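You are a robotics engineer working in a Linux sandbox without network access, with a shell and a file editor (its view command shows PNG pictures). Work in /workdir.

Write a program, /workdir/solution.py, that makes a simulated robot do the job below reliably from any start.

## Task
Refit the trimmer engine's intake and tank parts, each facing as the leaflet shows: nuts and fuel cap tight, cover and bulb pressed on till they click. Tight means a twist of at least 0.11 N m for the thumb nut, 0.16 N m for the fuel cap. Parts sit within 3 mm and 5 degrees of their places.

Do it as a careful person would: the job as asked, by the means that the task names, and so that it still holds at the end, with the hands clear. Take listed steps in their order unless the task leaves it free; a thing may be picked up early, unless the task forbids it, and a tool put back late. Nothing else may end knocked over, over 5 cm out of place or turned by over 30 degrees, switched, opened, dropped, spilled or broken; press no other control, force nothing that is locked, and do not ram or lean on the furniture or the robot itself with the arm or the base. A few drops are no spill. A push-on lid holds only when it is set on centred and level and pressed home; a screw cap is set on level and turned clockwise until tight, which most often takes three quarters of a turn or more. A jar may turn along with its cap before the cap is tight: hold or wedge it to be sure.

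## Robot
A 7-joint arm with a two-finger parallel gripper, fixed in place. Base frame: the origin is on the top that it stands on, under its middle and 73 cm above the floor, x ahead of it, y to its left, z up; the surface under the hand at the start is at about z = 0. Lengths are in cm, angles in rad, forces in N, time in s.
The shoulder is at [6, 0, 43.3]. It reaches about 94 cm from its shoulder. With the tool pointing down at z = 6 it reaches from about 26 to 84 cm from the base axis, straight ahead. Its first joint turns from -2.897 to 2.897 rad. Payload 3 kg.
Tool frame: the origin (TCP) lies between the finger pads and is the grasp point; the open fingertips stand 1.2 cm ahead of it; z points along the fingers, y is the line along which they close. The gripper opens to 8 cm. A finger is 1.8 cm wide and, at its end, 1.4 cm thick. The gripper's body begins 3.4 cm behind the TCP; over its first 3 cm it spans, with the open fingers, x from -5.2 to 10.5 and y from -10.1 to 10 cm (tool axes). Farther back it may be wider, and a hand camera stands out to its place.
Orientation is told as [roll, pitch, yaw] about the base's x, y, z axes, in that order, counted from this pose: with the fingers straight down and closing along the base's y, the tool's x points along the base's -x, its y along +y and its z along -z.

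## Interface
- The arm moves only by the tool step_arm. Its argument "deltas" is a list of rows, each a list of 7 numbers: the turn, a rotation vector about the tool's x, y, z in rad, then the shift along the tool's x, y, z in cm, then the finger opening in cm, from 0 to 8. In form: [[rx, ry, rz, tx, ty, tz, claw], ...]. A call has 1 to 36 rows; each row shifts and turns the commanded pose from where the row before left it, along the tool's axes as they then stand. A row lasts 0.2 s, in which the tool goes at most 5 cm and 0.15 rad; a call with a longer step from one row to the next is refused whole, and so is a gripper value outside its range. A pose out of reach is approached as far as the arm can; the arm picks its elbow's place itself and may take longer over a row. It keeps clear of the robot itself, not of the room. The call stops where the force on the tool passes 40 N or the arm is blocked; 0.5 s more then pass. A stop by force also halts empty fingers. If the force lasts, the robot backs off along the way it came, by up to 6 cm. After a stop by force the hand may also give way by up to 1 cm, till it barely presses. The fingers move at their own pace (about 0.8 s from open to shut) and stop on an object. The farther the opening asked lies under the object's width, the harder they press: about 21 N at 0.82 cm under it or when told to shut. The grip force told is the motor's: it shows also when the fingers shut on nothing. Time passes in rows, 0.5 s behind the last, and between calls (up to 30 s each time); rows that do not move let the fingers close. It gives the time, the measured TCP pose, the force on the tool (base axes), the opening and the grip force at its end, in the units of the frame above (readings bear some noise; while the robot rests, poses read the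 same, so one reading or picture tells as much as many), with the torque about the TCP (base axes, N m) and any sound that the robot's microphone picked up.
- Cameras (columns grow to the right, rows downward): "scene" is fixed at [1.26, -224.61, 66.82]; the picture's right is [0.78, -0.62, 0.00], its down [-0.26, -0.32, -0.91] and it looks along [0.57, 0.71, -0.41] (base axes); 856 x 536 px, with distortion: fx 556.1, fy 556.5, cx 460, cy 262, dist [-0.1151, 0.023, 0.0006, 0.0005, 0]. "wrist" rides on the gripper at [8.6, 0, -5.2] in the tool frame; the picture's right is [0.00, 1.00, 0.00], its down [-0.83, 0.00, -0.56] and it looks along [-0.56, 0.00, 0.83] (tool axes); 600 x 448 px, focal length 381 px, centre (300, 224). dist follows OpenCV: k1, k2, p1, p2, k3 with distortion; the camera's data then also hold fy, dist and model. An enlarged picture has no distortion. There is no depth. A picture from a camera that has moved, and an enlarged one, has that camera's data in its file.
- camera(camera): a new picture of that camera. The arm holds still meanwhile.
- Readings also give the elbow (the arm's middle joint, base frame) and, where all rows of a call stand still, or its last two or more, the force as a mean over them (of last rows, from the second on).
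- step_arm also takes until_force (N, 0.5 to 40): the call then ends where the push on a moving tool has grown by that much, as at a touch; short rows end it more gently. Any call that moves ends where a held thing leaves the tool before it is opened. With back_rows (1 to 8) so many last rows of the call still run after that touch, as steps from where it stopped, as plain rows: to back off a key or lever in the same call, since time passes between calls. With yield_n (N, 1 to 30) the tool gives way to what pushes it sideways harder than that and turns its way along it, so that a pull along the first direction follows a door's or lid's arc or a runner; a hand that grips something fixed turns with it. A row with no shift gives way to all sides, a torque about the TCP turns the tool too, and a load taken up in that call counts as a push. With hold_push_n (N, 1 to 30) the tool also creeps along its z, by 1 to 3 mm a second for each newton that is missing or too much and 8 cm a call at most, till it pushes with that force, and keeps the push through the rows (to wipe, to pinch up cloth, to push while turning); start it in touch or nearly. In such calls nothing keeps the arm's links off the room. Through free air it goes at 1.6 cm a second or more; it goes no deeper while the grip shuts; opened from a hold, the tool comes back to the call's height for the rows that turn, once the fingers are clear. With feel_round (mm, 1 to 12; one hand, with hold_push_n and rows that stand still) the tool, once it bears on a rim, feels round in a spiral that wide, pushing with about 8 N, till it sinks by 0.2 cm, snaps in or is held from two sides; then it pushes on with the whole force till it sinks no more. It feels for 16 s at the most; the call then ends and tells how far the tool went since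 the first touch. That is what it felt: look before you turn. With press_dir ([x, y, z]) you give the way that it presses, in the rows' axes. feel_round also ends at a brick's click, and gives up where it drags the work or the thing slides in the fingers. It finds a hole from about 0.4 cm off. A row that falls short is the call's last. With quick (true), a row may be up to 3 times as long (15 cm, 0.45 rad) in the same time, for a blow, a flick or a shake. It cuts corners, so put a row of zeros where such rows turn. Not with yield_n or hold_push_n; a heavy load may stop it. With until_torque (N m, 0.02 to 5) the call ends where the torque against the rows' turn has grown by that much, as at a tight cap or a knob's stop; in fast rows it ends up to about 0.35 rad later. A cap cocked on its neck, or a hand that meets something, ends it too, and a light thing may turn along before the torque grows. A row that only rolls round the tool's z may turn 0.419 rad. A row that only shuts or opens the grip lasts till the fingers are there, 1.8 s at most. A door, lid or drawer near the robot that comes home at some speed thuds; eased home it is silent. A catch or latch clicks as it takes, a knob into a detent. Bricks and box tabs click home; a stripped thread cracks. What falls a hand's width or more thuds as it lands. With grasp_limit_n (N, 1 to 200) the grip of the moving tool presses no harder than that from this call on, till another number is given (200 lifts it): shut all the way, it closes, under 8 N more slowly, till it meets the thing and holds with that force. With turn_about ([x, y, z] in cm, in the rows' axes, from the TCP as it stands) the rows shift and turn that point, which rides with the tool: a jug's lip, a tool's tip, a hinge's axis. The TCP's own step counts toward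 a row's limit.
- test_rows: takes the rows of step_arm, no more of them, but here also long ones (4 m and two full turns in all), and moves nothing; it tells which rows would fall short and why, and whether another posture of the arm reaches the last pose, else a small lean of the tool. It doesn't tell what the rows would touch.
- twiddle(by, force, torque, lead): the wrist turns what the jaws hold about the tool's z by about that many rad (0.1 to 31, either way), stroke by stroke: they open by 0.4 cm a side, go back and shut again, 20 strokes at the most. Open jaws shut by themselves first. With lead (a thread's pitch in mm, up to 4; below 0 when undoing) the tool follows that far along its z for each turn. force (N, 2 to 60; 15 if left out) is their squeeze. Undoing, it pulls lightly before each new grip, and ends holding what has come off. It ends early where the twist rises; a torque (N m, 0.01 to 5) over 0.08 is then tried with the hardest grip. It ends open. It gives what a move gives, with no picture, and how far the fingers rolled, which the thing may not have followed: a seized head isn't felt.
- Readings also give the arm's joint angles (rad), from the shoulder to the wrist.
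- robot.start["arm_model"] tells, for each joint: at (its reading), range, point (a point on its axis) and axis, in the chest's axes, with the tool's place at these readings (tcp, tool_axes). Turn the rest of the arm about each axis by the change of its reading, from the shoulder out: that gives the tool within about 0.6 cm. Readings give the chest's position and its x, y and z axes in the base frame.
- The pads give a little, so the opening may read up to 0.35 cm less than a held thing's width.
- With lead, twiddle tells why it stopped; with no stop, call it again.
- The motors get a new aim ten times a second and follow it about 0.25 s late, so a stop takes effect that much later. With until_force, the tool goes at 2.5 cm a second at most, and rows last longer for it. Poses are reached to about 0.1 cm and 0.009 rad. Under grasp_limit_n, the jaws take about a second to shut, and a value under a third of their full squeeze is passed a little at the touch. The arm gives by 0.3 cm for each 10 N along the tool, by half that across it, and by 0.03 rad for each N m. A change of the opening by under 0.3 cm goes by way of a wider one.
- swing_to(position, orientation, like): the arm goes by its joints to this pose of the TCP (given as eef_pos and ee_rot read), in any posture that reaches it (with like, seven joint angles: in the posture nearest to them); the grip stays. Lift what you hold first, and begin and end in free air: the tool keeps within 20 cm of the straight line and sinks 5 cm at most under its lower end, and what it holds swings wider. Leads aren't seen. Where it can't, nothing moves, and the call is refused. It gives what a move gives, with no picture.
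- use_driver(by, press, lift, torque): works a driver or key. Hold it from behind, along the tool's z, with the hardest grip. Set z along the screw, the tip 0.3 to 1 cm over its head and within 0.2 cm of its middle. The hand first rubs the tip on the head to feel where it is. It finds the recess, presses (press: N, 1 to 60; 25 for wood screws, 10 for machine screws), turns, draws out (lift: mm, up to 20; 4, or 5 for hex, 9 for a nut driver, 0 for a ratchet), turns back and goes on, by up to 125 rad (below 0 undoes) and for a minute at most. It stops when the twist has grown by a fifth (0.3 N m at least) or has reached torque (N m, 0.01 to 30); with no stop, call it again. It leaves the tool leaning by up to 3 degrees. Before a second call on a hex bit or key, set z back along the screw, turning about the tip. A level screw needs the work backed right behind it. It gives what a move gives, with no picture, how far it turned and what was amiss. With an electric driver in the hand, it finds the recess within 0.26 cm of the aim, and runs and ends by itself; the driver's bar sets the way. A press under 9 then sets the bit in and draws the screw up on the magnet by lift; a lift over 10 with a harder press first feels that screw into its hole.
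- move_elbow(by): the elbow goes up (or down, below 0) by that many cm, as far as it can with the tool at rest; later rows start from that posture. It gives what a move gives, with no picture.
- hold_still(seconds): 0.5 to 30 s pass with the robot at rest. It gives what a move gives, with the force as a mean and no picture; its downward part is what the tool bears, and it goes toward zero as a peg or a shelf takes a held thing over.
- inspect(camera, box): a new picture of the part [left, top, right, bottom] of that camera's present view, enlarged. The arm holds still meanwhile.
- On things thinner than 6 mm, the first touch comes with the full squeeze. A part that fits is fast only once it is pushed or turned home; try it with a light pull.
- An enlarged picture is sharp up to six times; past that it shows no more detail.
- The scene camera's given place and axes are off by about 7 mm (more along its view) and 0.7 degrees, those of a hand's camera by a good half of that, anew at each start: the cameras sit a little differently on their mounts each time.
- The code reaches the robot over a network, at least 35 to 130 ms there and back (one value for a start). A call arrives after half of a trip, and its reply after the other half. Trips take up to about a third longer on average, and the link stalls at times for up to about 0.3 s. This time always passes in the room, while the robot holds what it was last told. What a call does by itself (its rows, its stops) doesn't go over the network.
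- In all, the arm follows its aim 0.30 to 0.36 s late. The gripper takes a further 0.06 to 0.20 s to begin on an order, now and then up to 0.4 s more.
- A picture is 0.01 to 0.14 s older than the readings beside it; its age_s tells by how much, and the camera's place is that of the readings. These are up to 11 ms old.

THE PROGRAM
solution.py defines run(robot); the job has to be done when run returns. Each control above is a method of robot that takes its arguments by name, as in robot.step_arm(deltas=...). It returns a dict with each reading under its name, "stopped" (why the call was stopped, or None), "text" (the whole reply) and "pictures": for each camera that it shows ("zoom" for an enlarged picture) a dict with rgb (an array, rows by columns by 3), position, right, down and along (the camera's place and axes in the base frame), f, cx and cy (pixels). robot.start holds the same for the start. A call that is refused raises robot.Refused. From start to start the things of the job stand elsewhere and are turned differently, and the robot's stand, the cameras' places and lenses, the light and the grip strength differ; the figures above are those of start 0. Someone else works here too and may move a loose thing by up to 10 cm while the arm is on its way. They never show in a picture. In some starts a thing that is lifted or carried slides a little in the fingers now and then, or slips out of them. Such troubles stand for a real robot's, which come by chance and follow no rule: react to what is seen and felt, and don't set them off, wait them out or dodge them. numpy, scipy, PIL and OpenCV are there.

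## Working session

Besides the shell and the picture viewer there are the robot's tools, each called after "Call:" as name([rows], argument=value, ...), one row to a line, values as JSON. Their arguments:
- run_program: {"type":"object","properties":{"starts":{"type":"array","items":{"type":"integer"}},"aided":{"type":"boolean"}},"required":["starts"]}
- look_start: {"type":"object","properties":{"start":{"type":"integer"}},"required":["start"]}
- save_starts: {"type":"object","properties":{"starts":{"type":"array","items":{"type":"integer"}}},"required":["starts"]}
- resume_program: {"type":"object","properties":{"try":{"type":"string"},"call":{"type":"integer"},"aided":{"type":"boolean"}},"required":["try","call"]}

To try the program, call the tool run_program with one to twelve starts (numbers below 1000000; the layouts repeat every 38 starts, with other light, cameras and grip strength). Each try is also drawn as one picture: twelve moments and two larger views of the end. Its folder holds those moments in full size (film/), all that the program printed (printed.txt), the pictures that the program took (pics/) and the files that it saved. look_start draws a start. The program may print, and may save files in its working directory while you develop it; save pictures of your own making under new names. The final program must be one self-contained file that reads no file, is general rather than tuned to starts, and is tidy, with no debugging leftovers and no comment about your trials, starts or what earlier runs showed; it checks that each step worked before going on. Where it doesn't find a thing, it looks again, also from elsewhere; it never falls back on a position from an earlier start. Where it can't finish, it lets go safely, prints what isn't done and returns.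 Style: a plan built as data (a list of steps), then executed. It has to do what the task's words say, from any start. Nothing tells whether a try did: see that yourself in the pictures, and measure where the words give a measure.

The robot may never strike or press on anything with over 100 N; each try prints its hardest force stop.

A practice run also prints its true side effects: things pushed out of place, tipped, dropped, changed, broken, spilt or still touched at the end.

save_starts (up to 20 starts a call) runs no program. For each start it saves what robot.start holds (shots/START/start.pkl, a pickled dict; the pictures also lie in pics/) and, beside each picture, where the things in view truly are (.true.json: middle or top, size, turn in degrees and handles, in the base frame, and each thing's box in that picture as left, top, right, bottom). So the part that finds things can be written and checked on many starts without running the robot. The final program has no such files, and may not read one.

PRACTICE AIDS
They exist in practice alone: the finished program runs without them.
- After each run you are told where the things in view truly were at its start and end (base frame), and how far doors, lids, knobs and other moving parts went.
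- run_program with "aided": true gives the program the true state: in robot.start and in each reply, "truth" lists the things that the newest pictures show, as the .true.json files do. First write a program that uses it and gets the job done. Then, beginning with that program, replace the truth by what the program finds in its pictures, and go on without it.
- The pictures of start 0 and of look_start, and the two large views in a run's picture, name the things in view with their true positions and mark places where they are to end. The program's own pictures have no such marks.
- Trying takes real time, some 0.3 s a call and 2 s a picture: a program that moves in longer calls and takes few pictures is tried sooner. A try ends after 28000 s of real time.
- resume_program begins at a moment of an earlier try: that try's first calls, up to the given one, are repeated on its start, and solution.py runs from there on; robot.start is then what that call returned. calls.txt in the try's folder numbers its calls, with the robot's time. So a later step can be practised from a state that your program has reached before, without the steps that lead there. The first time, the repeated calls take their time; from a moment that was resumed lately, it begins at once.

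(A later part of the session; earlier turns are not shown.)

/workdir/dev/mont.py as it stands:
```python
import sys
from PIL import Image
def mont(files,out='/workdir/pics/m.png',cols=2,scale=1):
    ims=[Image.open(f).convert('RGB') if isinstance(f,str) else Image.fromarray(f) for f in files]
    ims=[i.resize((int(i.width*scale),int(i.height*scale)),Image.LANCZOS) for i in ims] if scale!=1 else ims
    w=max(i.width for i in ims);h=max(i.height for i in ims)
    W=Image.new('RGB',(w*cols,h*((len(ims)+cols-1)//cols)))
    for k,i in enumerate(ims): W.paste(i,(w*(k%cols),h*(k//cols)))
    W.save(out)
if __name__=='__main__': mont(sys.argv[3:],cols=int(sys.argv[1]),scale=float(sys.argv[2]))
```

Call:
run_program(starts=[8])

```text
start 8: the program ran to its end; ended at 100 s after 115 calls; force stops 0; side effects: none; picture: runs/006_start8/film.png
truly, at the start (base frame, cm): intake gasket middle [38.0, -15.0, 3.1], turned 45.0 degrees; spacer block middle [37.5, 0.0, 2.0], turned 45.0 degrees; carburettor middle [29.2, -7.9, 2.6], turned 45.0 degrees; choke plate middle [44.2, -8.8, 3.8], turned 45.0 degrees; air box middle [25.5, 4.2, 1.9], turned 45.0 degrees; air filter middle [68.9, 30.8, 2.2], turned 45.0 degrees; fuel strainer middle [83.4, 30.4, 2.5], turned 45.0 degrees; thumb nut middle [73.2, 20.2, 2.1], turned 45.0 degrees; thumb nut middle [77.4, 24.4, 2.1], turned 45.0 degrees; filter cover middle [61.5, 38.9, 2.6], turned 45.0 degrees; fuel cap middle [77.8, 38.2, 2.7], turned 45.0 degrees; primer bulb middle [71.1, 44.9, 2.6], turned 45.0 degrees; trimmer engine middle [50.4, 16.8, 9.5], turned 45.0 degrees; brown work board middle [50.9, 15.6, 1.5], turned 45.0 degrees; leaflet middle [32.0, 40.4, 13.3], turned 39.0 degrees
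truly, at the end (base frame, cm): intake gasket middle [38.0, -15.0, 3.1], turned 45.0 degrees; spacer block middle [37.5, 0.0, 2.0], turned 45.0 degrees; carburettor middle [29.2, -7.9, 2.6], turned 45.0 degrees; choke plate middle [44.2, -8.8, 3.8], turned 45.0 degrees; air box middle [25.5, 4.2, 1.9], turned 45.0 degrees; air filter middle [68.9, 30.8, 2.2], turned 45.0 degrees; fuel strainer middle [83.4, 30.4, 2.5], turned 45.0 degrees; thumb nut middle [73.2, 20.2, 2.1], turned 45.0 degrees; thumb nut middle [77.4, 24.4, 2.1], turned 45.0 degrees; filter cover middle [61.5, 38.9, 2.6], turned 45.0 degrees; fuel cap middle [77.8, 38.2, 2.7], turned 45.0 degrees; primer bulb middle [71.1, 44.9, 2.6], turned 45.0 degrees; trimmer engine middle [50.4, 16.8, 9.5], turned 45.0 degrees; brown work board middle [50.9, 15.6, 1.5], turned 45.0 degrees; leaflet middle [32.0, 40.4, 13.3], turned 39.0 degrees
0.1 ] [-0.002  0.     0.   ] None 6.5
move [36.24  2.85 29.4 ] [0.18 2.06 0.83] [-0.0304 -0.047  -0.1072] None 9.2
move [53.42 20.02 36.87] [ 2.48  0.1  -0.47] [ 0.0629 -0.048  -0.0888] None 12.5
move [50.25  6.83 35.45] [0.58 0.69 0.28] [ 0.0455 -0.0312 -0.1076] None 15.9
move [65.79  1.2  27.31] [-0.31 -1.36  0.19] [-0.0045  0.0029 -0.1217] None 19.3
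move [47.18 19.82 36.87] [ 2.55  1.02 -0.04] [ 0.1     0.0068 -0.072 ] None 22.9
move [63.06 16.65 34.32] [ 1.78 -0.97 -0.56] [ 0.0314  0.0298 -0.1111] None 26.5
move [54.02 19.16 36.89] [ 2.31  0.17 -0.28] [ 0.0349  0.0402 -0.104 ] None 29.5
move [6.740e+01 2.000e-02 1.946e+01] [-0.71 -1.8  -0.25] [-0.0144  0.0051 -0.1211] None 33.9
move [45.  0. 28.] [-0.2   0.8   0.48] [ 0.0326 -0.0282 -0.1122] None 37.3
move [ 53.22 -15.68  19.19] [-2.37  0.06  1.02] [-0.0096  0.0149 -0.1191] None 40.9
move [34.09 -0.69 28.87] [-0.16  2.56  1.09] [ 0.09   -0.0196 -0.072 ] None 47.0
move [27.26 -0.37 27.7 ] [0.63 2.99 1.21] [-0.0522 -0.0641  0.0931] None 51.7
move [45.  0. 30.] [ 0.36  4.61 -0.18] [ 0.0552 -0.0607  0.0939] None 56.0
move [62. 22. 30.] [-2.04  6.45 -1.74] [ 0.0552 -0.0607  0.0939] None 59.1
move [63.22  8.31 23.49] [-0.64  6.56 -1.57] [ 0.1017 -0.0363  0.0601] None 61.9
move [70.7  31.42 31.17] [-4.06  0.14 -4.26] [-0.0402  0.1638  0.2934] None 64.4
move [59.56 34.34 28.32] [-4.5  -2.49 -5.12] [0.1578 0.0708 0.2866] None 67.9
move [62. 25. 27.] [-1.69 -1.15 -6.04] [0.0328 0.1778 0.2875] None 71.7
move [62. 25. 27.] [-1.69 -1.15 -6.04] [0.0348 0.1775 0.2876] None 73.6
8.0 0.0
move [62. 25. 27.] [-1.69 -1.15 -6.04] [0.0348 0.1775 0.2876] None 76.0
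5.01 0.1
move [62. 25. 27.] [-1.69 -1.15 -6.04] [0.0348 0.1775 0.2876] None 78.3
2.97 0.1
move [62. 25. 27.] [-1.69 -1.15 -6.04] [0.0348 0.1775 0.2876] None 80.7
1.49 0.0
move [62. 25. 27.] [-1.69 -1.15 -6.04] [0.0348 0.1775 0.2876] None 83.2
0.04 24.7
move [62.03 25.   27.  ] [-1.64 -1.18 -6.04] [0.0326 0.1778 0.2855] None 85.2
move [62.06 25.   27.  ] [-1.67 -1.18 -6.04] [0.0325 0.1778 0.2835] None 87.2
move [62.09 25.   27.  ] [-1.7  -1.17 -6.04] [0.0343 0.1775 0.2816] None 89.3
move [62.12 25.   27.  ] [-1.63 -1.22 -6.05] [0.0329 0.1777 0.2884] None 91.3
move [62.15 25.   27.  ] [-1.65 -1.23 -5.96] [0.0327 0.1778 0.2865] None 93.3
move [62.18 25.   27.  ] [-1.68 -1.17 -5.97] [0.0345 0.1775 0.2846] None 95.4
move [62.21 25.   27.  ] [-1.71 -1.16 -5.97] [0.0344 0.1775 0.2826] None 97.4
move [62.24 25.   27.  ] [-1.74 -1.16 -5.97] [0.0342 0.1776 0.2806] None 99.4
```

```bash
cd /workdir; cd $(ls -d runs/* | tail -1); python3 ../../dev/mont.py 3 1 e5_stud.png t0_neck.png t0_seat.png l0_gasket.png l0_carb.png l0_choke.png l0_box.png l0_spacer.png f3.png
```

```text
(no output)
```

View /workdir/pics/m.png

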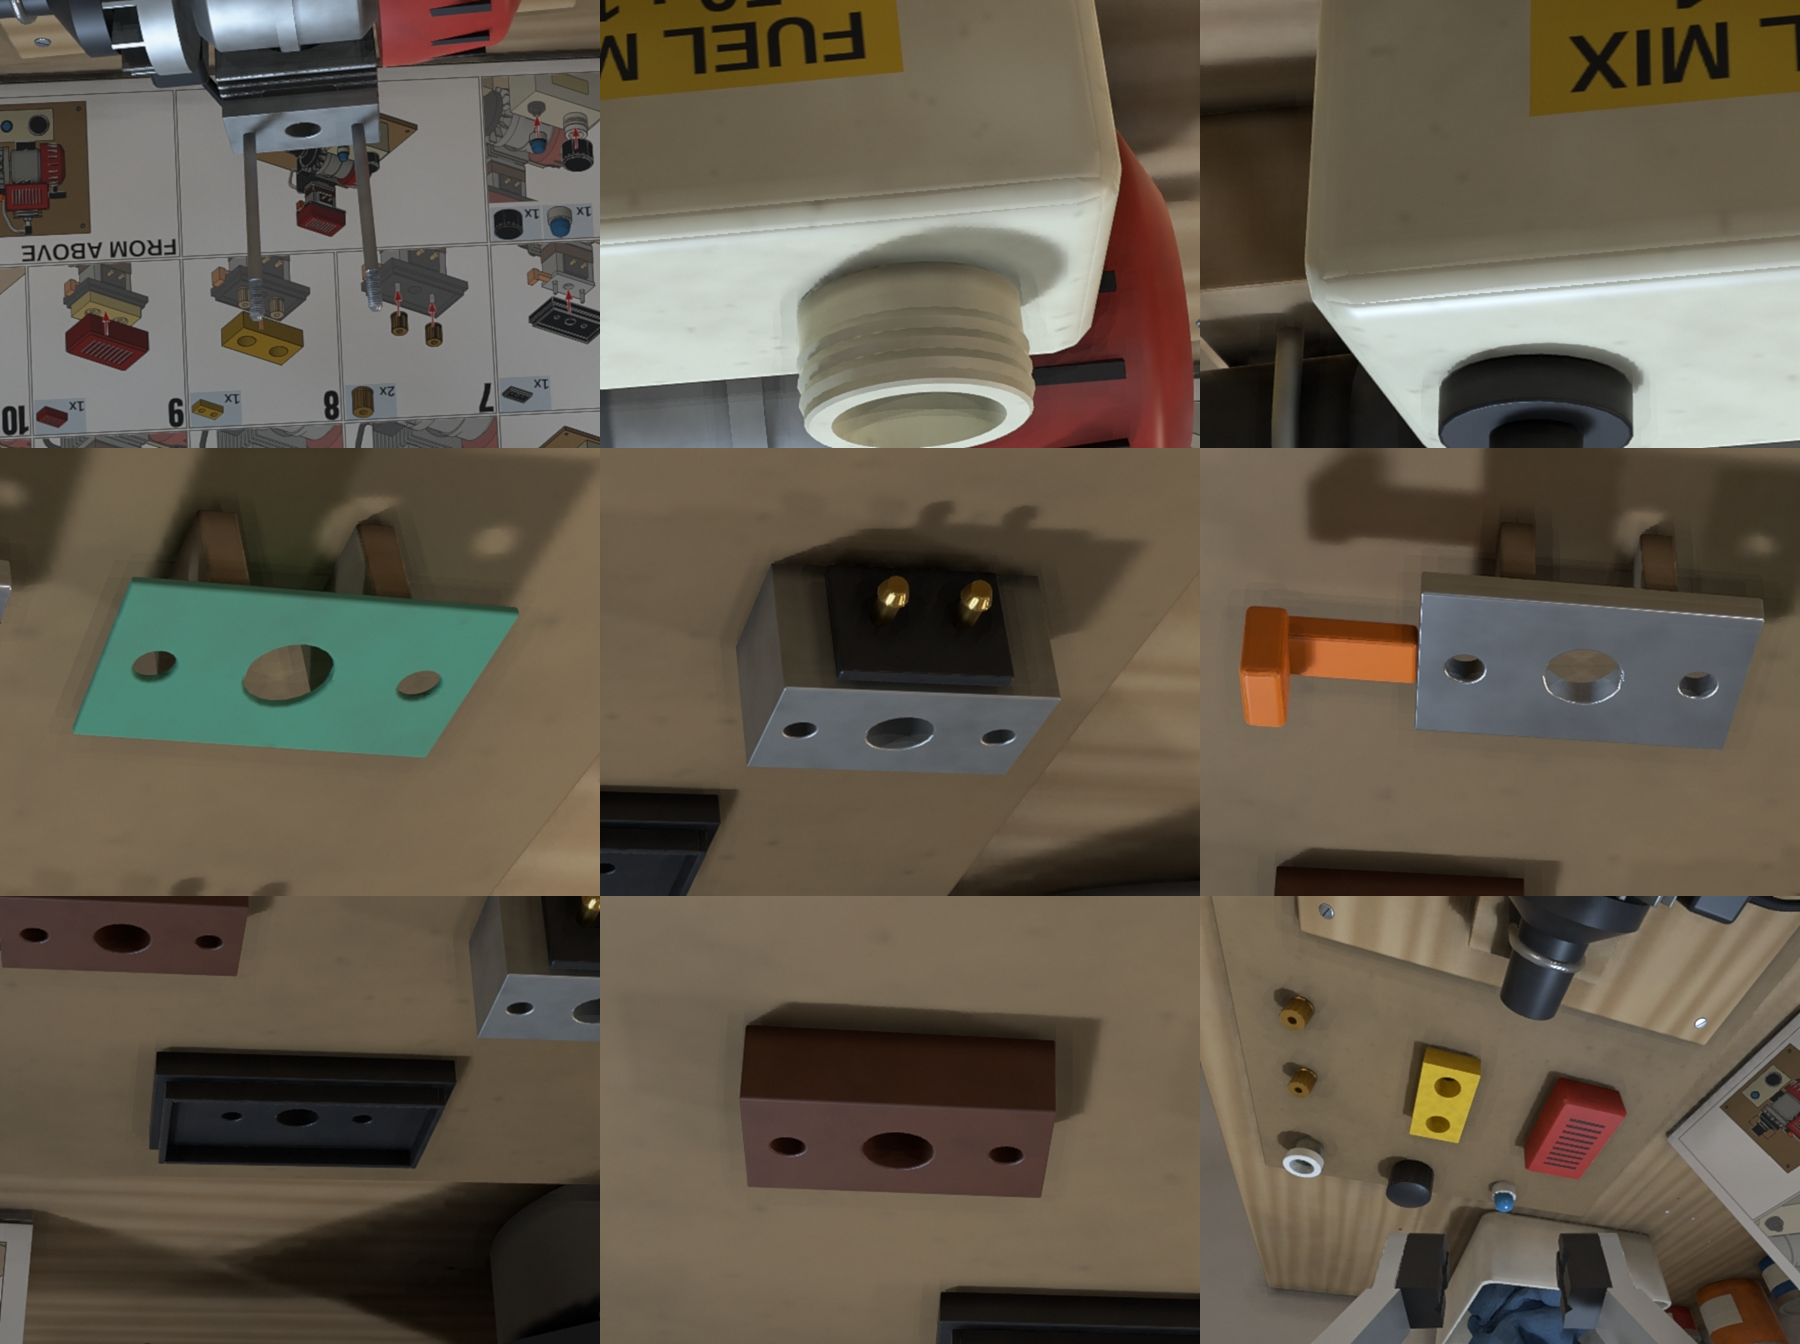

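```bash
cd /workdir/runs/006_start8; python3 ../../dev/mont.py 3 0.8 r0_filter.png r0_strainer.png r0_nut.png r0_cover.png r0_cap.png r0_bulb.png; python3 - <<'E'
import pickle,numpy as np
from scipy.spatial.transform import Rotation as Rot
R0=np.diag([-1.,1.,-1.])
for n in ('e2','l1','r1'):
    pic,o,box=pickle.load(open(n+'.pkl','rb')); print(n,[l for l in o['text'].split('\n') if not l.startswith(('chest','time','force','ft_','finger','grip','elbow'))])
for n in [f'e{i}' for i in range(9)]+['l0','l1','l2','r0','r1','r2']+[f's{i}' for i in range(8)]:
    pic,o,box=pickle.load(open(n+'.pkl','rb'))
    R=Rot.from_euler('xyz',o['ee_rot']).as_matrix()@R0
    C=np.array([pic['right'],pic['down'],pic['along']]).T
    print(n,(R.T@(pic['position']-o['eef_pos'])).round(3),Rot.from_matrix(R.T@C).as_rotvec().round(4), pic['position'],pic['right'])
E
```

```text
e2 ['eef_pos: [36.42, 4.91, 30.23]', 'ee_rot: [0.0, -0.253, 0.674]', 'joint angles: [-0.539, -0.855, 0.871, 3.03, 1.11, 0.838, -1.304]', "out of reach, approached as far as the arm can: row 7 (row 7: the arm would meet the robot's body; short by 2.2 cm and 0.122 rad)", "joints allow a turn about the tool's z of: [0.0, -2.269]"]
l1 ['eef_pos: [33.93, 1.87, 29.96]', 'ee_rot: [0.04, 0.621, 1.658]', 'mean force: [-0.49, 0.05, 0.03]', 'joint angles: [0.367, -0.476, 0.01, 2.937, -0.681, 1.042, -0.812]', "joints allow a turn about the tool's z of: [3.491, -2.967]"]
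r1 ['eef_pos: [66.64, 31.56, 26.91]', 'ee_rot: [0.054, 0.227, 0.827]', 'joint angles: [2.855, -1.466, -1.562, 1.285, -1.379, 1.822, 0.192]', 'out of reach, approached as far as the arm can: row 6 (row 6: joint 1 at its end (1 is at the shoulder); short by 1.0 cm and 0.035 rad)', "joints allow a turn about the tool's z of: [1.745, -3.84]"]
e0 [ 8.562 -0.121 -5.16 ] [-0.4669 -0.4683  1.5219] [42.7  24.57 44.38] [ 0.7079  0.7063 -0.0028]
e1 [ 8.69 -0.13 -5.1 ] [-0.4662 -0.4673  1.5205] [28.98 16.81 39.52] [ 7.0e-04  1.0e+00 -2.4e-03]
e2 [ 8.772 -0.04  -5.108] [-0.4659 -0.4676  1.5206] [28.81 -1.22 32.98] [-6.233e-01  7.820e-01 -5.000e-04]
e3 [ 8.689 -0.045 -5.074] [-0.468  -0.4673  1.522 ] [52.91 17.67 45.69] [-0.6244  0.7811 -0.0011]
e4 [ 8.722  0.029 -5.08 ] [-0.4678 -0.4663  1.5215] [50.11 -0.42 41.92] [-0.993   0.1133  0.0339]
e5 [ 8.701  0.108 -5.167] [-0.4673 -0.4665  1.5214] [71.68 -8.04 28.87] [-0.7826 -0.6209  0.0446]
e6 [ 8.645  0.091 -5.115] [-0.4689 -0.4669  1.5198] [52.62 17.66 45.91] [-0.7836 -0.6198  0.0434]
e7 [ 8.644  0.081 -5.134] [-0.4682 -0.4672  1.5206] [73.58 14.79 38.65] [-0.111  -0.9933  0.0338]
e8 [ 8.502  0.071 -5.157] [-0.4702 -0.4683  1.5209] [62.39 22.61 43.78] [ 0.4793 -0.8777  0.006 ]
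l0 [ 8.701  0.11  -5.138] [-0.468  -0.4671  1.5211] [ 58.92 -21.66  20.93] [-0.5929 -0.8041  0.0452]
l1 [ 8.695  0.041 -5.093] [-0.4682 -0.4654  1.5207] [34.45 -2.21 39.16] [-0.9974 -0.0626  0.034 ]
l2 [ 8.618 -0.103 -5.126] [-0.467  -0.4698  1.5205] [20.98  5.91 35.39] [ 0.4125  0.9101 -0.0411]
r0 [ 8.767  0.012 -5.195] [-0.4667 -0.4673  1.5213] [60.15  5.12 23.62] [-0.9647  0.2531  0.0724]
r1 [ 8.765 -0.061 -5.099] [-0.4654 -0.4681  1.5199] [61.88 25.89 33.84] [-0.7266  0.6851  0.0509]
r2 [ 8.717 -0.133 -5.126] [-0.4674 -0.4667  1.5193] [46.06 30.01 27.43] [-0.1187  0.9823  0.1451]
s0 [ 8.778 -0.022 -5.114] [-0.4673 -0.4654  1.5204] [55.88 15.4  24.42] [-0.8793  0.4761  0.0081]
s1 [ 8.786 -0.027 -5.116] [-0.4673 -0.4654  1.5204] [55.88 15.39 24.42] [-0.8793  0.4761  0.0081]
s2 [ 8.786 -0.017 -5.116] [-0.4658 -0.4669  1.5198] [55.88 15.4  24.42] [-0.8793  0.4761  0.0082]
s3 [ 8.758e+00 -7.000e-03 -5.141e+00] [-0.4668 -0.4656  1.5204] [56.05 15.34 24.44] [-0.8835  0.4684  0.0077]
s4 [ 8.764e+00  2.000e-03 -5.132e+00] [-0.467  -0.4659  1.5205] [56.05 15.33 24.52] [-0.8834  0.4685  0.0077]
s5 [ 8.742 -0.023 -5.149] [-0.4653 -0.4673  1.5197] [56.09 15.39 24.53] [-0.8835  0.4684  0.0076]
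s6 [ 8.751 -0.028 -5.15 ] [-0.4654 -0.4673  1.5197] [56.09 15.39 24.53] [-0.8835  0.4684  0.0077]
s7 [ 8.751 -0.028 -5.15 ] [-0.4653 -0.4673  1.5197] [56.09 15.39 24.53] [-0.8835  0.4684  0.0076]
```

View /workdir/pics/m.png

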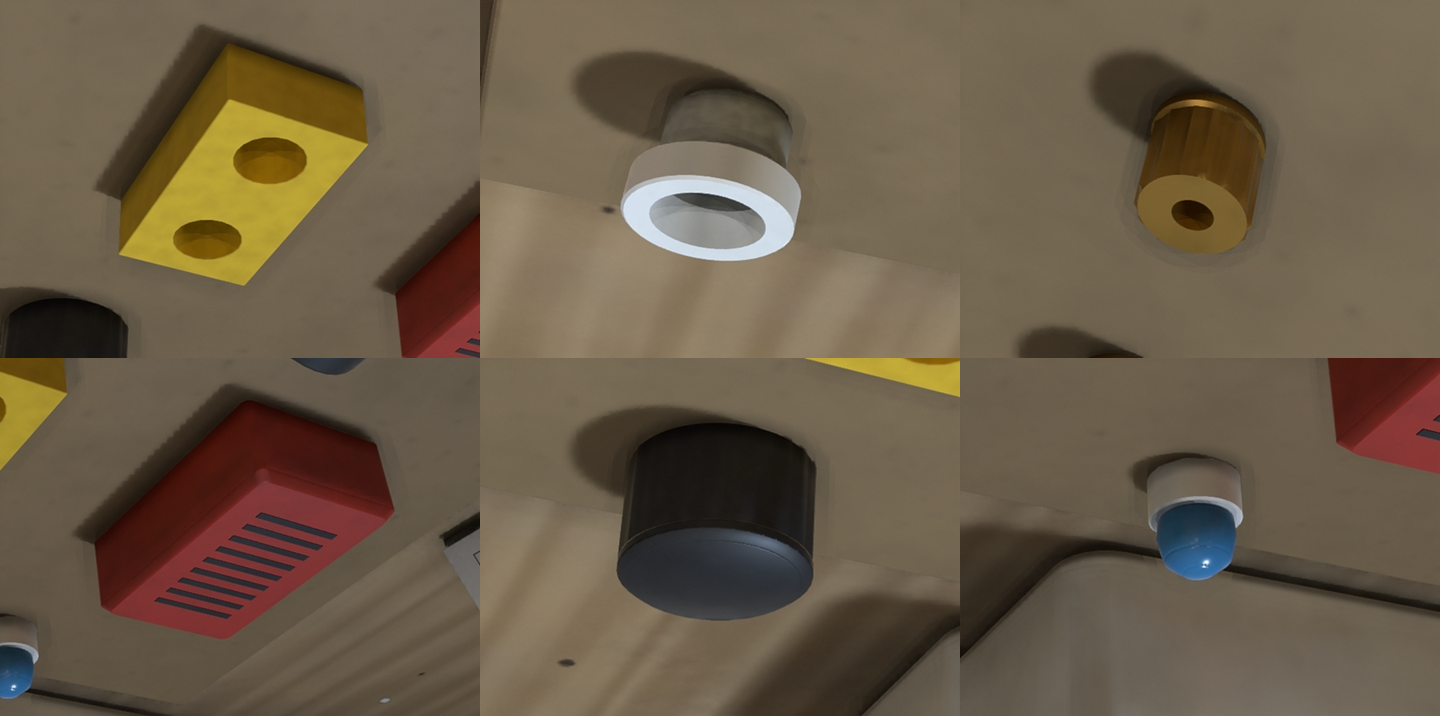

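```bash
cd /workdir; cat > dev/ba0.py <<'E'
import pickle,numpy as np,cv2,glob,sys,itertools
from scipy.spatial.transform import Rotation as Rot
from scipy.optimize import least_squares
d='runs/006_start8/'
names=[f'e{i}' for i in range(9)]+[f'e{i}_tank' for i in range(9)]+[f'e{i}_stud' for i in range(9)]+['t0','l0','l1','l2','r0','r1','r2','f8']
P={n:pickle.load(open(d+n+'.pkl','rb'))[0] for n in names}
sift=cv2.SIFT_create(contrastThreshold=0.02,enable_precise_upscale=True)
F={}
for n,p in P.items():
    m=np.full((448,600),255,np.uint8)
    if '_' not in n: m[330:]=0
    k,de=sift.detectAndCompute(cv2.cvtColor(p['rgb'],cv2.COLOR_RGB2GRAY),m); F[n]=(np.array([q.pt for q in k]),de)
def rays(p,uv,x):
    C=np.array([p['right'],p['down'],p['along']]).T
    f=p['f']*(1+x[6])
    r=np.c_[(uv[:,0]+.5-p['cx'])/f,(uv[:,1]+.5-p['cy'])/f,np.ones(len(uv))]
    r=r@(C@Rot.from_rotvec(x[3:6]).as_matrix()).T
    return p['position']+C@x[:3], r/np.linalg.norm(r,axis=1)[:,None]
def gap(a,b,ua,ub,x):
    oa,ra=rays(P[a],ua,x);ob,rb=rays(P[b],ub,x); n=np.cross(ra,rb); n/=np.linalg.norm(n,axis=1)[:,None]; return n@(oa-ob)
M=[]
for a,b in itertools.combinations(names,2):
    if np.linalg.norm(P[a]['position']-P[b]['position'])<5: continue
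    ms=[m for m,n in cv2.BFMatcher().knnMatch(F[a][1],F[b][1],k=2) if m.distance<0.75*n.distance]
    if len(ms)<4: continue
    ua=F[a][0][[m.queryIdx for m in ms]];ub=F[b][0][[m.trainIdx for m in ms]]
    ok=abs(gap(a,b,ua,ub,np.zeros(7)))<1.5
    if ok.sum()>3: M.append((a,b,ua[ok],ub[ok]))
res=lambda x: np.concatenate([gap(*m,x) for m in M])
for usef in (1,0):
  x=np.zeros(7)
  for s in (0.3,0.1,0.03):
    r=least_squares(lambda x:np.r_[res(x*np.r_[[1]*6,usef]),x[6]*1e-3],x,loss='cauchy',f_scale=s); x=r.x
  print(len(r.fun),x.round(4),np.median(abs(r.fun)),np.median(abs(res(np.zeros(7)))),(np.sqrt(np.diag(np.linalg.inv(r.jac.T@r.jac)))*0.04).round(4))
np.save('dev/x8.npy',x)
E
python3 dev/ba0.py
```

```text
6893 [-0.1252 -0.0177 -0.4329 -0.0021  0.0039 -0.0014  0.0036] 0.06436588566518066 0.11349494380443897 [0.0066 0.0084 0.0205 0.0002 0.0001 0.0001 0.0005]
6893 [-0.1328  0.01   -0.2981 -0.0014  0.0041 -0.0015  0.    ] 0.06426104487319964 0.11349494380443897 [6.5e-03 7.7e-03 7.3e-03 2.0e-04 1.0e-04 1.0e-04 4.0e+01]
```

```bash
cd /workdir; cat > dev/geo.py <<'E'
import pickle,numpy as np,cv2,sys
from scipy.spatial.transform import Rotation as Rot
sys.path.insert(0,'/workdir/dev')
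from mont import mont
def T(p=(0,0,0),rv=(0,0,0)):
    M=np.eye(4);M[:3,:3]=Rot.from_rotvec(rv).as_matrix();M[:3,3]=p;return M
def load(n,d='runs/006_start8/'):
    p=pickle.load(open('/workdir/'+d+n+'.pkl','rb'))[0]
    M=np.eye(4);M[:3,:3]=Rot.from_matrix(np.array([p['right'],p['down'],p['along']]).T).as_matrix();M[:3,3]=p['position'];p['T']=M;return p
def proj(p,mount,X):
    M=np.linalg.inv(p['T']@mount);q=X@M[:3,:3].T+M[:3,3]
    return q[...,:2]/q[...,2:]*p['f']+[p['cx']-.5,p['cy']-.5]
def plane(p,mount,F,o,a,b,w,h,s=40,grid=1):
    u,v=np.meshgrid((np.arange(int(w*s))+.5)/s,(np.arange(int(h*s))+.5)/s)
    X=np.array(o)+u[...,None]*np.array(a)+v[...,None]*np.array(b); X=X@F[:3,:3].T+F[:3,3]
    uv=proj(p,mount,X).astype(np.float32); im=cv2.remap(p['rgb'],uv[...,0],uv[...,1],cv2.INTER_CUBIC)
    for i in np.arange(0,w,grid):
        for j in np.arange(0,h,grid): cv2.circle(im,(int(i*s),int(j*s)),1,(255,0,255),-1)
    return im
E
python3 - <<'E'
import sys; sys.path.insert(0,'dev')
from geo import *
x=np.load('dev/x8.npy'); mount=T(x[:3],x[3:6]); F=T([50.4,16.8,0],[0,0,np.pi/4])
V=[load(f'e{i}_tank') for i in range(9)]
def grads(p):
    g=cv2.GaussianBlur(p['rgb'].astype(np.float32).mean(2),(0,0),1.5); return cv2.Sobel(g,-1,1,0)/8,cv2.Sobel(g,-1,0,1)/8
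def search(V,c0,rs,span,zs,n=6):
    G=[grads(p) for p in V]; a=np.linspace(0,6.283,24,endpoint=False); out=[]
    g=np.arange(-span,span,0.06); C=np.stack(np.meshgrid(g+c0[0],g+c0[1],zs),-1).reshape(-1,1,3)
    for r in rs:
        S=0
        for p,(gx,gy) in zip(V,G):
            X=C+np.c_[np.cos(a),np.sin(a),0*a]*r; uv=proj(p,mount,X@F[:3,:3].T+F[:3,3])
            t=np.roll(uv[0],1,0)-np.roll(uv[0],-1,0); t/=np.linalg.norm(t,axis=1)[:,None]
            u=np.clip(uv[...,0].round().astype(int),0,599);v=np.clip(uv[...,1].round().astype(int),0,447)
            S=S+np.minimum(abs(gx[v,u]*t[:,1]-gy[v,u]*t[:,0])-abs(gx[v,u]*t[:,0]+gy[v,u]*t[:,1]),4).mean(1)
        out.append((round(S.max()/len(V),2),round(r,2),C[S.argmax(),0].round(2)))
    for o in out: print(*o)
    print()
search(V,(-3,-9),np.arange(1.05,1.8,0.07),0.7,np.arange(7,11,0.08))
search(V,(3.5,-9),np.arange(0.4,1.45,0.07),0.7,np.arange(6.5,10,0.08))
V=[load(f'e{i}_stud') for i in range(9)]
search(V,(0,5.7),np.arange(0.55,0.75,0.05),0.7,np.arange(9,12,0.08))
E
```

```text
2.25 1.05 [-3.52 -8.8  10.6 ]
2.46 1.12 [-3.4  -8.8  10.92]
2.66 1.19 [-3.52 -8.92 10.92]
2.73 1.26 [-3.46 -8.92 10.92]
2.33 1.33 [-3.46 -8.62 10.92]
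2.6 1.4 [-3.64 -9.1  10.92]
2.49 1.47 [-3.58 -9.1  10.92]
2.5 1.54 [-3.52 -8.86 10.92]
3.01 1.61 [-3.52 -8.92 10.92]
2.43 1.68 [-3.46 -8.86 10.92]
2.14 1.75 [-3.52 -8.86 10.6 ]

1.13 0.4 [ 3.7  -8.68  9.14]
1.07 0.47 [ 3.46 -8.68  8.42]
1.28 0.54 [ 2.92 -8.86  9.86]
1.31 0.61 [ 2.92 -8.92  9.94]
1.38 0.68 [ 2.8  -9.4   9.86]
1.63 0.75 [ 2.86 -9.34  9.94]
1.75 0.82 [ 2.92 -9.28  9.94]
2.1 0.89 [ 3.04 -9.22  9.94]
2.09 0.96 [ 3.1  -9.16  9.94]
2.14 1.03 [ 3.1  -8.98  9.94]
2.3 1.1 [ 3.04 -8.92  9.94]
3.26 1.17 [ 2.92 -8.86  9.86]
3.2 1.24 [ 2.92 -8.92  9.46]
3.32 1.31 [ 2.8  -9.04  9.38]
3.19 1.38 [ 2.86 -8.98  9.46]

2.47 0.55 [-0.7   5.24 10.92]
2.82 0.6 [-0.64  5.36 10.84]
3.46 0.65 [-0.7   5.42 10.84]
3.5 0.7 [-0.64  5.42 10.84]
```

```bash
cd /workdir; python3 - <<'E'
import sys; sys.path.insert(0,'dev')
from geo import *
x=np.load('dev/x8.npy'); mount=T(x[:3],x[3:6]); F=T([50.4,16.8,0],[0,0,np.pi/4])
ims=[plane(load('e5_stud'),mount,F,(-6,5.4,19),(1,0,0),(0,0,-1),11,10,50),
plane(load('e5_tank'),mount,F,(-6,-8.9,15),(1,0,0),(0,0,-1),11,10,50),
plane(load('e0_stud'),mount,F,(-6,5.4,19),(1,0,0),(0,0,-1),11,10,50),
plane(load('e6_stud'),mount,F,(-6,10,10.85),(1,0,0),(0,-1,0),11,10,50),
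plane(load('e6_tank'),mount,F,(-7,-4,9.2),(1,0,0),(0,-1,0),13,11,42),
plane(load('e6'),mount,F,(-14,14,2.4),(1,0,0),(0,-1,0),28,28,18,2)]
mont(ims,cols=3)
E
```

```text
(no output)
```

View /workdir/pics/m.png

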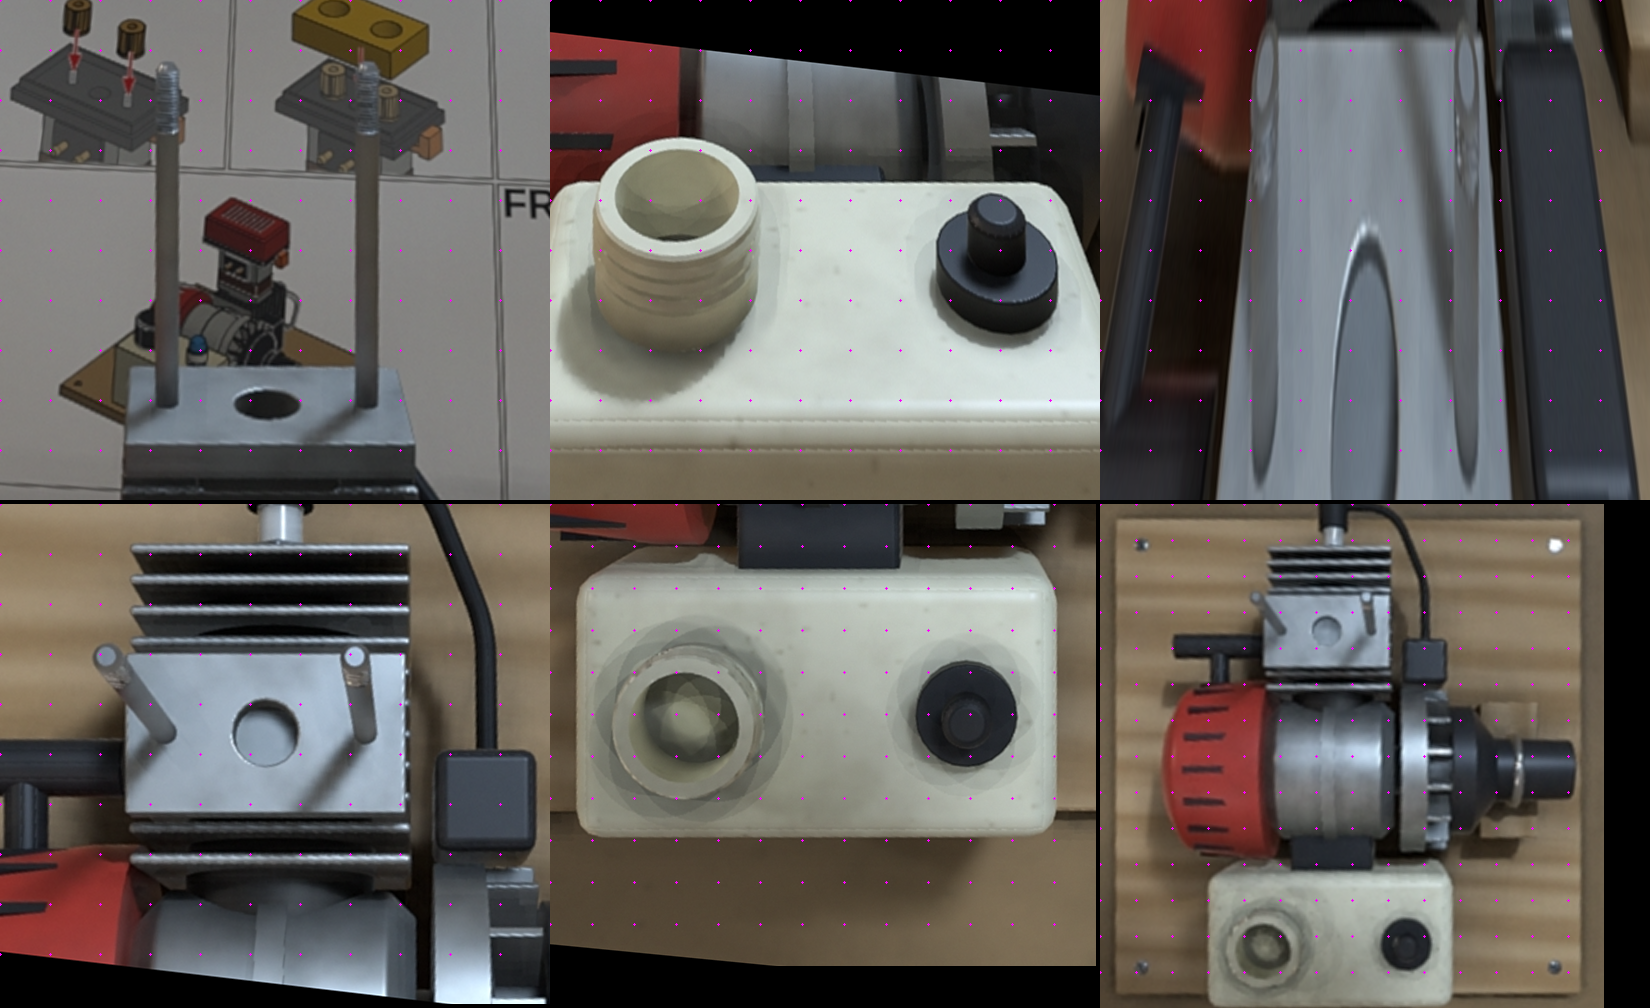

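```bash
cd /workdir; mkdir -p src; cat > src/a_head.py <<'E'
"""Refit the trimmer engine's intake and tank parts in the leaflet's order.

Lengths are in cm, angles in rad, forces in N.  A pose is a 4 x 4 matrix.
"""
from dataclasses import dataclass, field

import cv2
import numpy as np
from scipy.spatial.transform import Rotation


# ---------------------------------------------------------------- poses

UP = np.array([0.0, 0.0, 1.0])
FINGERS_DOWN = np.diag([-1.0, 1.0, -1.0, 1.0])


def pose(place=(0, 0, 0), turn=(0, 0, 0)):
    result = np.eye(4)
    result[:3, :3] = cv2.Rodrigues(np.array(turn, float))[0]
    result[:3, 3] = place
    return result


def upright(place, yaw=0.0):
    return pose(place, (0, 0, yaw))


def tool_pose(place, yaw, pitch=0.0, roll=0.0):
    return upright(place, yaw) @ pose(turn=(0, pitch, 0)) @ pose(turn=(roll, 0, 0)) @ FINGERS_DOWN


def inverse(frame):
    return np.linalg.inv(frame)


def shifted(frame, by):
    return pose(by) @ frame


def apply(frame, points):
    return np.asarray(points, float) @ frame[:3, :3].T + frame[:3, 3]


def offset(frame, other):
    """Shift and rotation vector from one pose to another, in the first one's axes."""
    step = inverse(frame) @ other
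    return np.r_[step[:3, 3], Rotation.from_matrix(step[:3, :3]).as_rotvec()]


def yaw_of(frame):
    return float(np.arctan2(-frame[0, 1], frame[1, 1]))


def tilt_of(frame):
    return float(np.arccos(np.clip(frame[2, 2], -1, 1)))


def wrap(angle, period=2 * np.pi):
    return (angle + period / 2) % period - period / 2


E
cat > src/b_shapes.py <<'E'
# ---------------------------------------------------------------- shapes

def line(start, end, spacing=0.2, margin=0.12):
    """Points along an edge, short of its ends; each row holds place and direction."""
    start, end = np.array(start, float), np.array(end, float)
    length = np.linalg.norm(end - start)
    if length < 3 * margin:
        return np.zeros((0, 6))
    way = (end - start) / length
    steps = np.linspace(margin, length - margin, int(length / spacing + 0.25) + 1)
    return np.c_[start + steps[:, None] * way, np.tile(way, (len(steps), 1))]


def slab(origins, rays, low, high):
    """Where rays enter and leave the space between two parallel planes."""
    rays = np.where(np.abs(rays) < 1e-9, 1e-9, rays)
    first, second = (low - origins) / rays, (high - origins) / rays
    return np.minimum(first, second), np.maximum(first, second)


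@dataclass
class Block:
    """A box.  Without height it is a flat outline that hides nothing."""
    length: float
    width: float
    top: float
    bottom: float = None
    x: float = 0.0
    y: float = 0.0
    drawn: bool = True

    def edges(self, eye):
        corners = [(self.x + a * self.length / 2, self.y + b * self.width / 2)
                   for a, b in ((1, 1), (-1, 1), (-1, -1), (1, -1))]
        rows = []
        for here, there in zip(corners, corners[1:] + corners[:1]):
            rows.append(line((*here, self.top), (*there, self.top)))
            if self.bottom is not None:
                rows.append(line((*here, self.bottom), (*there, self.bottom)))
                rows.append(line((*here, self.bottom), (*here, self.top)))
        return np.vstack(rows)

    def hides(self, points, eye, grow):
        half = np.array([self.length, self.width, self.top - self.bottom]) / 2 + grow
        middle = np.array([self.x, self.y, (self.top + self.bottom) / 2])
        enter, leave = slab(points - middle, eye - points, -half, half)
        return np.maximum(enter.max(1), 0) < np.minimum(leave.min(1), 1)


@dataclass
class Round:
    """An upright cylinder.  Without height it is a flat circle that hides nothing."""
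    radius: float
    top: float
    bottom: float = None
    x: float = 0.0
    y: float = 0.0
    drawn: bool = True

    def edges(self, eye):
        angles = np.linspace(0, 2 * np.pi, 20 if self.radius < 0.45 else 40, endpoint=False)
        cos, sin = np.cos(angles), np.sin(angles)
        levels = [self.top] if self.bottom is None else [self.top, self.bottom]
        rows = [np.c_[self.x + self.radius * cos, self.y + self.radius * sin, z + 0 * cos, -sin, cos, 0 * cos]
                for z in levels]
        away = np.hypot(eye[0] - self.x, eye[1] - self.y)
        if self.bottom is not None and away > self.radius + 0.2 * abs(eye[2] - self.top):
            for side in (1, -1):
                angle = np.arctan2(eye[1] - self.y, eye[0] - self.x) + side * np.arccos(self.radius / away)
                foot = (self.x + self.radius * np.cos(angle), self.y + self.radius * np.sin(angle))
                rows.append(line((*foot, self.bottom), (*foot, self.top), 0.15))
        return np.vstack(rows)

    def hides(self, points, eye, grow):
        rays, starts = eye - points, points[:, :2] - (self.x, self.y)
        square = (rays[:, :2] ** 2).sum(1) + 1e-12
        nearest = -(starts * rays[:, :2]).sum(1) / square
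        spread = nearest ** 2 - ((starts ** 2).sum(1) - (self.radius + grow) ** 2) / square
        spread = np.sqrt(np.maximum(spread, 0))
        enter, leave = slab(points[:, 2], rays[:, 2], self.bottom - grow, self.top + grow)
        return np.maximum(np.maximum(enter, nearest - spread), 0) < np.minimum(leave, nearest + spread)


def hidden(shape, points, eye, grow=-0.01):
    result = np.zeros(len(points), bool)
    for piece in shape:
        if piece.bottom is not None:
            result |= piece.hides(points, eye, grow)
    return result


E
cat > dev/dims.py <<'E'
import sys; sys.path.insert(0,'/workdir/dev')
from geo import *
from scipy.optimize import least_squares
exec(open('/workdir/src/a_head.py').read()+open('/workdir/src/b_shapes.py').read())
def samples(shape,eye): return np.vstack([p.edges(eye) for p in shape if p.drawn])
_line=line
def line(a,b,spacing=0,margin=0.12):
    a,b=np.array(a,float),np.array(b,float);L=np.linalg.norm(b-a);w=(b-a)/L
    return np.c_[a+np.linspace(.1,.9,12)[:,None]*(b-a),np.tile(w,(12,1))]
def measure(p,mount,F,shape,R):
    eye=apply(inverse(F),(p['T']@mount)[:3,3]); E=samples(shape,eye); vis=~hidden(shape,E[:,:3],eye)
    uv=proj(p,mount,apply(F,E[:,:3])); t=proj(p,mount,apply(F,E[:,:3]+.01*E[:,3:]))-uv; n=np.c_[-t[:,1],t[:,0]]/np.linalg.norm(t,axis=1)[:,None]
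    vis&=(uv>4).all(1)&(uv<[595,443]).all(1)
    s=np.arange(-R-1,R+1.01,.25); q=(uv[:,None]+s[None,:,None]*n[:,None]).astype(np.float32)
    pr=cv2.remap(cv2.GaussianBlur(p['rgb'].astype(np.float32),(0,0),1),q[...,0],q[...,1],cv2.INTER_LINEAR)
    g=np.linalg.norm(pr[:,4:]-pr[:,:-4],axis=2); s=s[2:-2]; k=g.argmax(1)
    vis&=(k>0)&(k<len(s)-1)&(g.max(1)>2.5)
    return eye,vis,uv+s[k][:,None]*n,n,np.minimum(g.max(1)/12,1)
def solve(objs,xm,free_mount,Rs=(10,6,4,3,2.5),usef=False):
    f0={id(p):p['f'] for o in objs for p in o['V']}
    x=np.r_[xm[:6],0,np.concatenate([np.r_[o['pose'],list(o['d'].values())] for o in objs])]; x0=x.copy()
    def un(x):
        i=7
        for o in objs:
            for p in o['V']: p['f']=f0[id(p)]*(1+x[6])
            yield o,upright(x[i:i+3],x[i+3]),o['f'](*x[i+4:i+4+len(o['d'])]),x[i:i+4+len(o['d'])]; i+=4+len(o['d'])
    W=np.ones(len(x))*2.; W[:6]=2 if free_mount else 1e5; W[6]=1 if usef else 1e7
    for R in Rs:
        M=[[measure(p,T(x[:3],x[3:6]),F,sh,R) for p in o['V']] for o,F,sh,_ in un(x)]
        def res(x,split=False):
            r=[];m=T(x[:3],x[3:6])
            for (o,F,sh,_),Ms in zip(un(x),M):
                for p,(eye,vis,q,n,w) in zip(o['V'],Ms):
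                    E=samples(sh,eye); r.append((((proj(p,m,apply(F,E[:,:3]))-q)*n).sum(1)*w)[vis])
            return r if split else np.r_[np.concatenate(r),(x-x0)*W]
        def rob(x):
            r=res(x);k=len(r)-len(x); r[:k]=np.sign(r[:k])*np.sqrt(np.log1p((r[:k]/.5)**2))*.5; return r
        x=least_squares(rob,x,max_nfev=8,x_scale='jac').x
    print('mount',x[:7].round(4),[round(float(np.median(abs(r))),2) for r in res(x,True)])
    ims=[]
    for o,F,sh,v in un(x):
        print(o['n'],v[:3].round(3),np.degrees(v[3]).round(2),{k:round(float(a),3) for k,a in zip(o['d'],v[4:])})
        for p in o['V']:
            m=T(x[:3],x[3:6]);eye=apply(inverse(F),(p['T']@m)[:3,3]); E=samples(sh,eye); E=E[~hidden(sh,E[:,:3],eye)]; im=p['rgb'].copy()
            for u in proj(p,m,apply(F,E[:,:3])): cv2.circle(im,tuple((u*16).astype(int)),14,(255,0,255),-1,cv2.LINE_AA,4)
            ims.append(im)
    return x[:7],ims
def holes(z,a,r,R): return [Round(r,z,x=a),Round(r,z,x=-a),Round(R,z)]
if __name__=='__main__':
    x=np.load('/workdir/dev/x8.npy')
    def eng(l,w,R,a,sr,sh,nx,ny,nz,ro,ri,sx,sy,sz,sR,tz,pr,pz):
        return [Block(l,w,0),Round(R,0),Round(sr,sh,0,x=a),Round(sr,sh,0,x=-a),Round(ro,nz,x=nx,y=ny),Round(ri,nz,x=nx,y=ny),Round(sR,sz,tz,sx,sy),Round(pr,pz,sz,sx,sy)]
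    E=dict(n='engine',V=[load(f'e{i}_{k}') for i in range(9) for k in('stud','tank')],pose=[46.09,20.12,10.9,np.pi/4],f=eng,
      d=dict(l=5.6,w=3.2,R=.65,a=2,sr=.225,sh=6.8,nx=-2.8,ny=-14.3,nz=.2,ro=1.6,ri=1.25,sx=3.6,sy=-14.3,sz=-1.1,sR=1.2,tz=-1.7,pr=.58,pz=-.2))
    solve([E],x,True,usef=True)
    E['V']=[load(f'e{i}_{k}') for i in range(9) for k in('stud','tank')]
    x,ims=solve([E],x,True); np.save('/workdir/dev/x8b.npy',x)
    mont([ims[i] for i in (2,3,10,11,12,13)],cols=3)
E
time python3 dev/dims.py
```

```text
Traceback (most recent call last):
  File "/workdir/dev/dims.py", line 55, in <module>
    solve([E],x,True,usef=True)
    ~~~~~^^^^^^^^^^^^^^^^^^^^^^
  File "/workdir/dev/dims.py", line 38, in solve
    x=least_squares(rob,x,max_nfev=8,x_scale='jac').x
      ~~~~~~~~~~~~~^^^^^^^^^^^^^^^^^^^^^^^^^^^^^^^^
  File "/workdir/dev/dims.py", line 37, in rob
    r=res(x);k=len(r)-len(x); r[:k]=np.sign(r[:k])*np.sqrt(np.log1p((r[:k]/.5)**2))*.5; return r
  File "/workdir/dev/dims.py", line 34, in res
    E=samples(sh,eye); r.append((((proj(p,m,apply(F,E[:,:3]))-q)*n).sum(1)*w)[vis])
                                   ~~~~~~~~~~~~~~~~~~~~~~~~~~^~
ValueError: operands could not be broadcast together with shapes (480,2) (456,2) 

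real	0m0.901s
user	0m1.091s
sys	0m0.088s
```

```bash
cd /workdir; sed -i "s|open('/workdir/src/b_shapes.py').read())|open('/workdir/src/b_shapes.py').read().replace('self.radius + 0.2 * abs(eye[2] - self.top)','2.5').replace('20 if self.radius < 0.45 else 40','32'))|" dev/dims.py; time python3 dev/dims.py
```

```text
mount [-0.2279  0.01   -0.1976 -0.0014  0.0064 -0.0108 -0.0027] [0.45, 0.29, 0.31, 0.39, 0.72, 0.56, 0.29, 0.32, 0.56, 0.47, 0.73, 0.35, 0.49, 0.49, 0.41, 0.97, 0.57, 0.45]
engine [46.046 20.112 10.863] 45.5 {'l': 5.58, 'w': 3.175, 'R': 0.664, 'a': 2.002, 'sr': 0.231, 'sh': 6.741, 'nx': -2.795, 'ny': -14.311, 'nz': 0.24, 'ro': 1.601, 'ri': 1.239, 'sx': 3.603, 'sy': -14.307, 'sz': -0.957, 'sR': 1.186, 'tz': -1.534, 'pr': 0.566, 'pz': -0.171}
mount [-0.2185  0.0085 -0.2878 -0.0014  0.0061 -0.0104 -0.    ] [0.39, 0.36, 0.42, 0.44, 0.75, 0.56, 0.3, 0.34, 0.57, 0.46, 0.75, 0.29, 0.49, 0.48, 0.37, 0.98, 0.69, 0.47]
engine [46.048 20.113 10.862] 45.46 {'l': 5.577, 'w': 3.174, 'R': 0.664, 'a': 2.002, 'sr': 0.231, 'sh': 6.743, 'nx': -2.792, 'ny': -14.308, 'nz': 0.24, 'ro': 1.602, 'ri': 1.239, 'sx': 3.607, 'sy': -14.305, 'sz': -0.959, 'sR': 1.186, 'tz': -1.536, 'pr': 0.567, 'pz': -0.174}
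real	0m23.826s
user	0m31.032s
sys	0m0.348s
```

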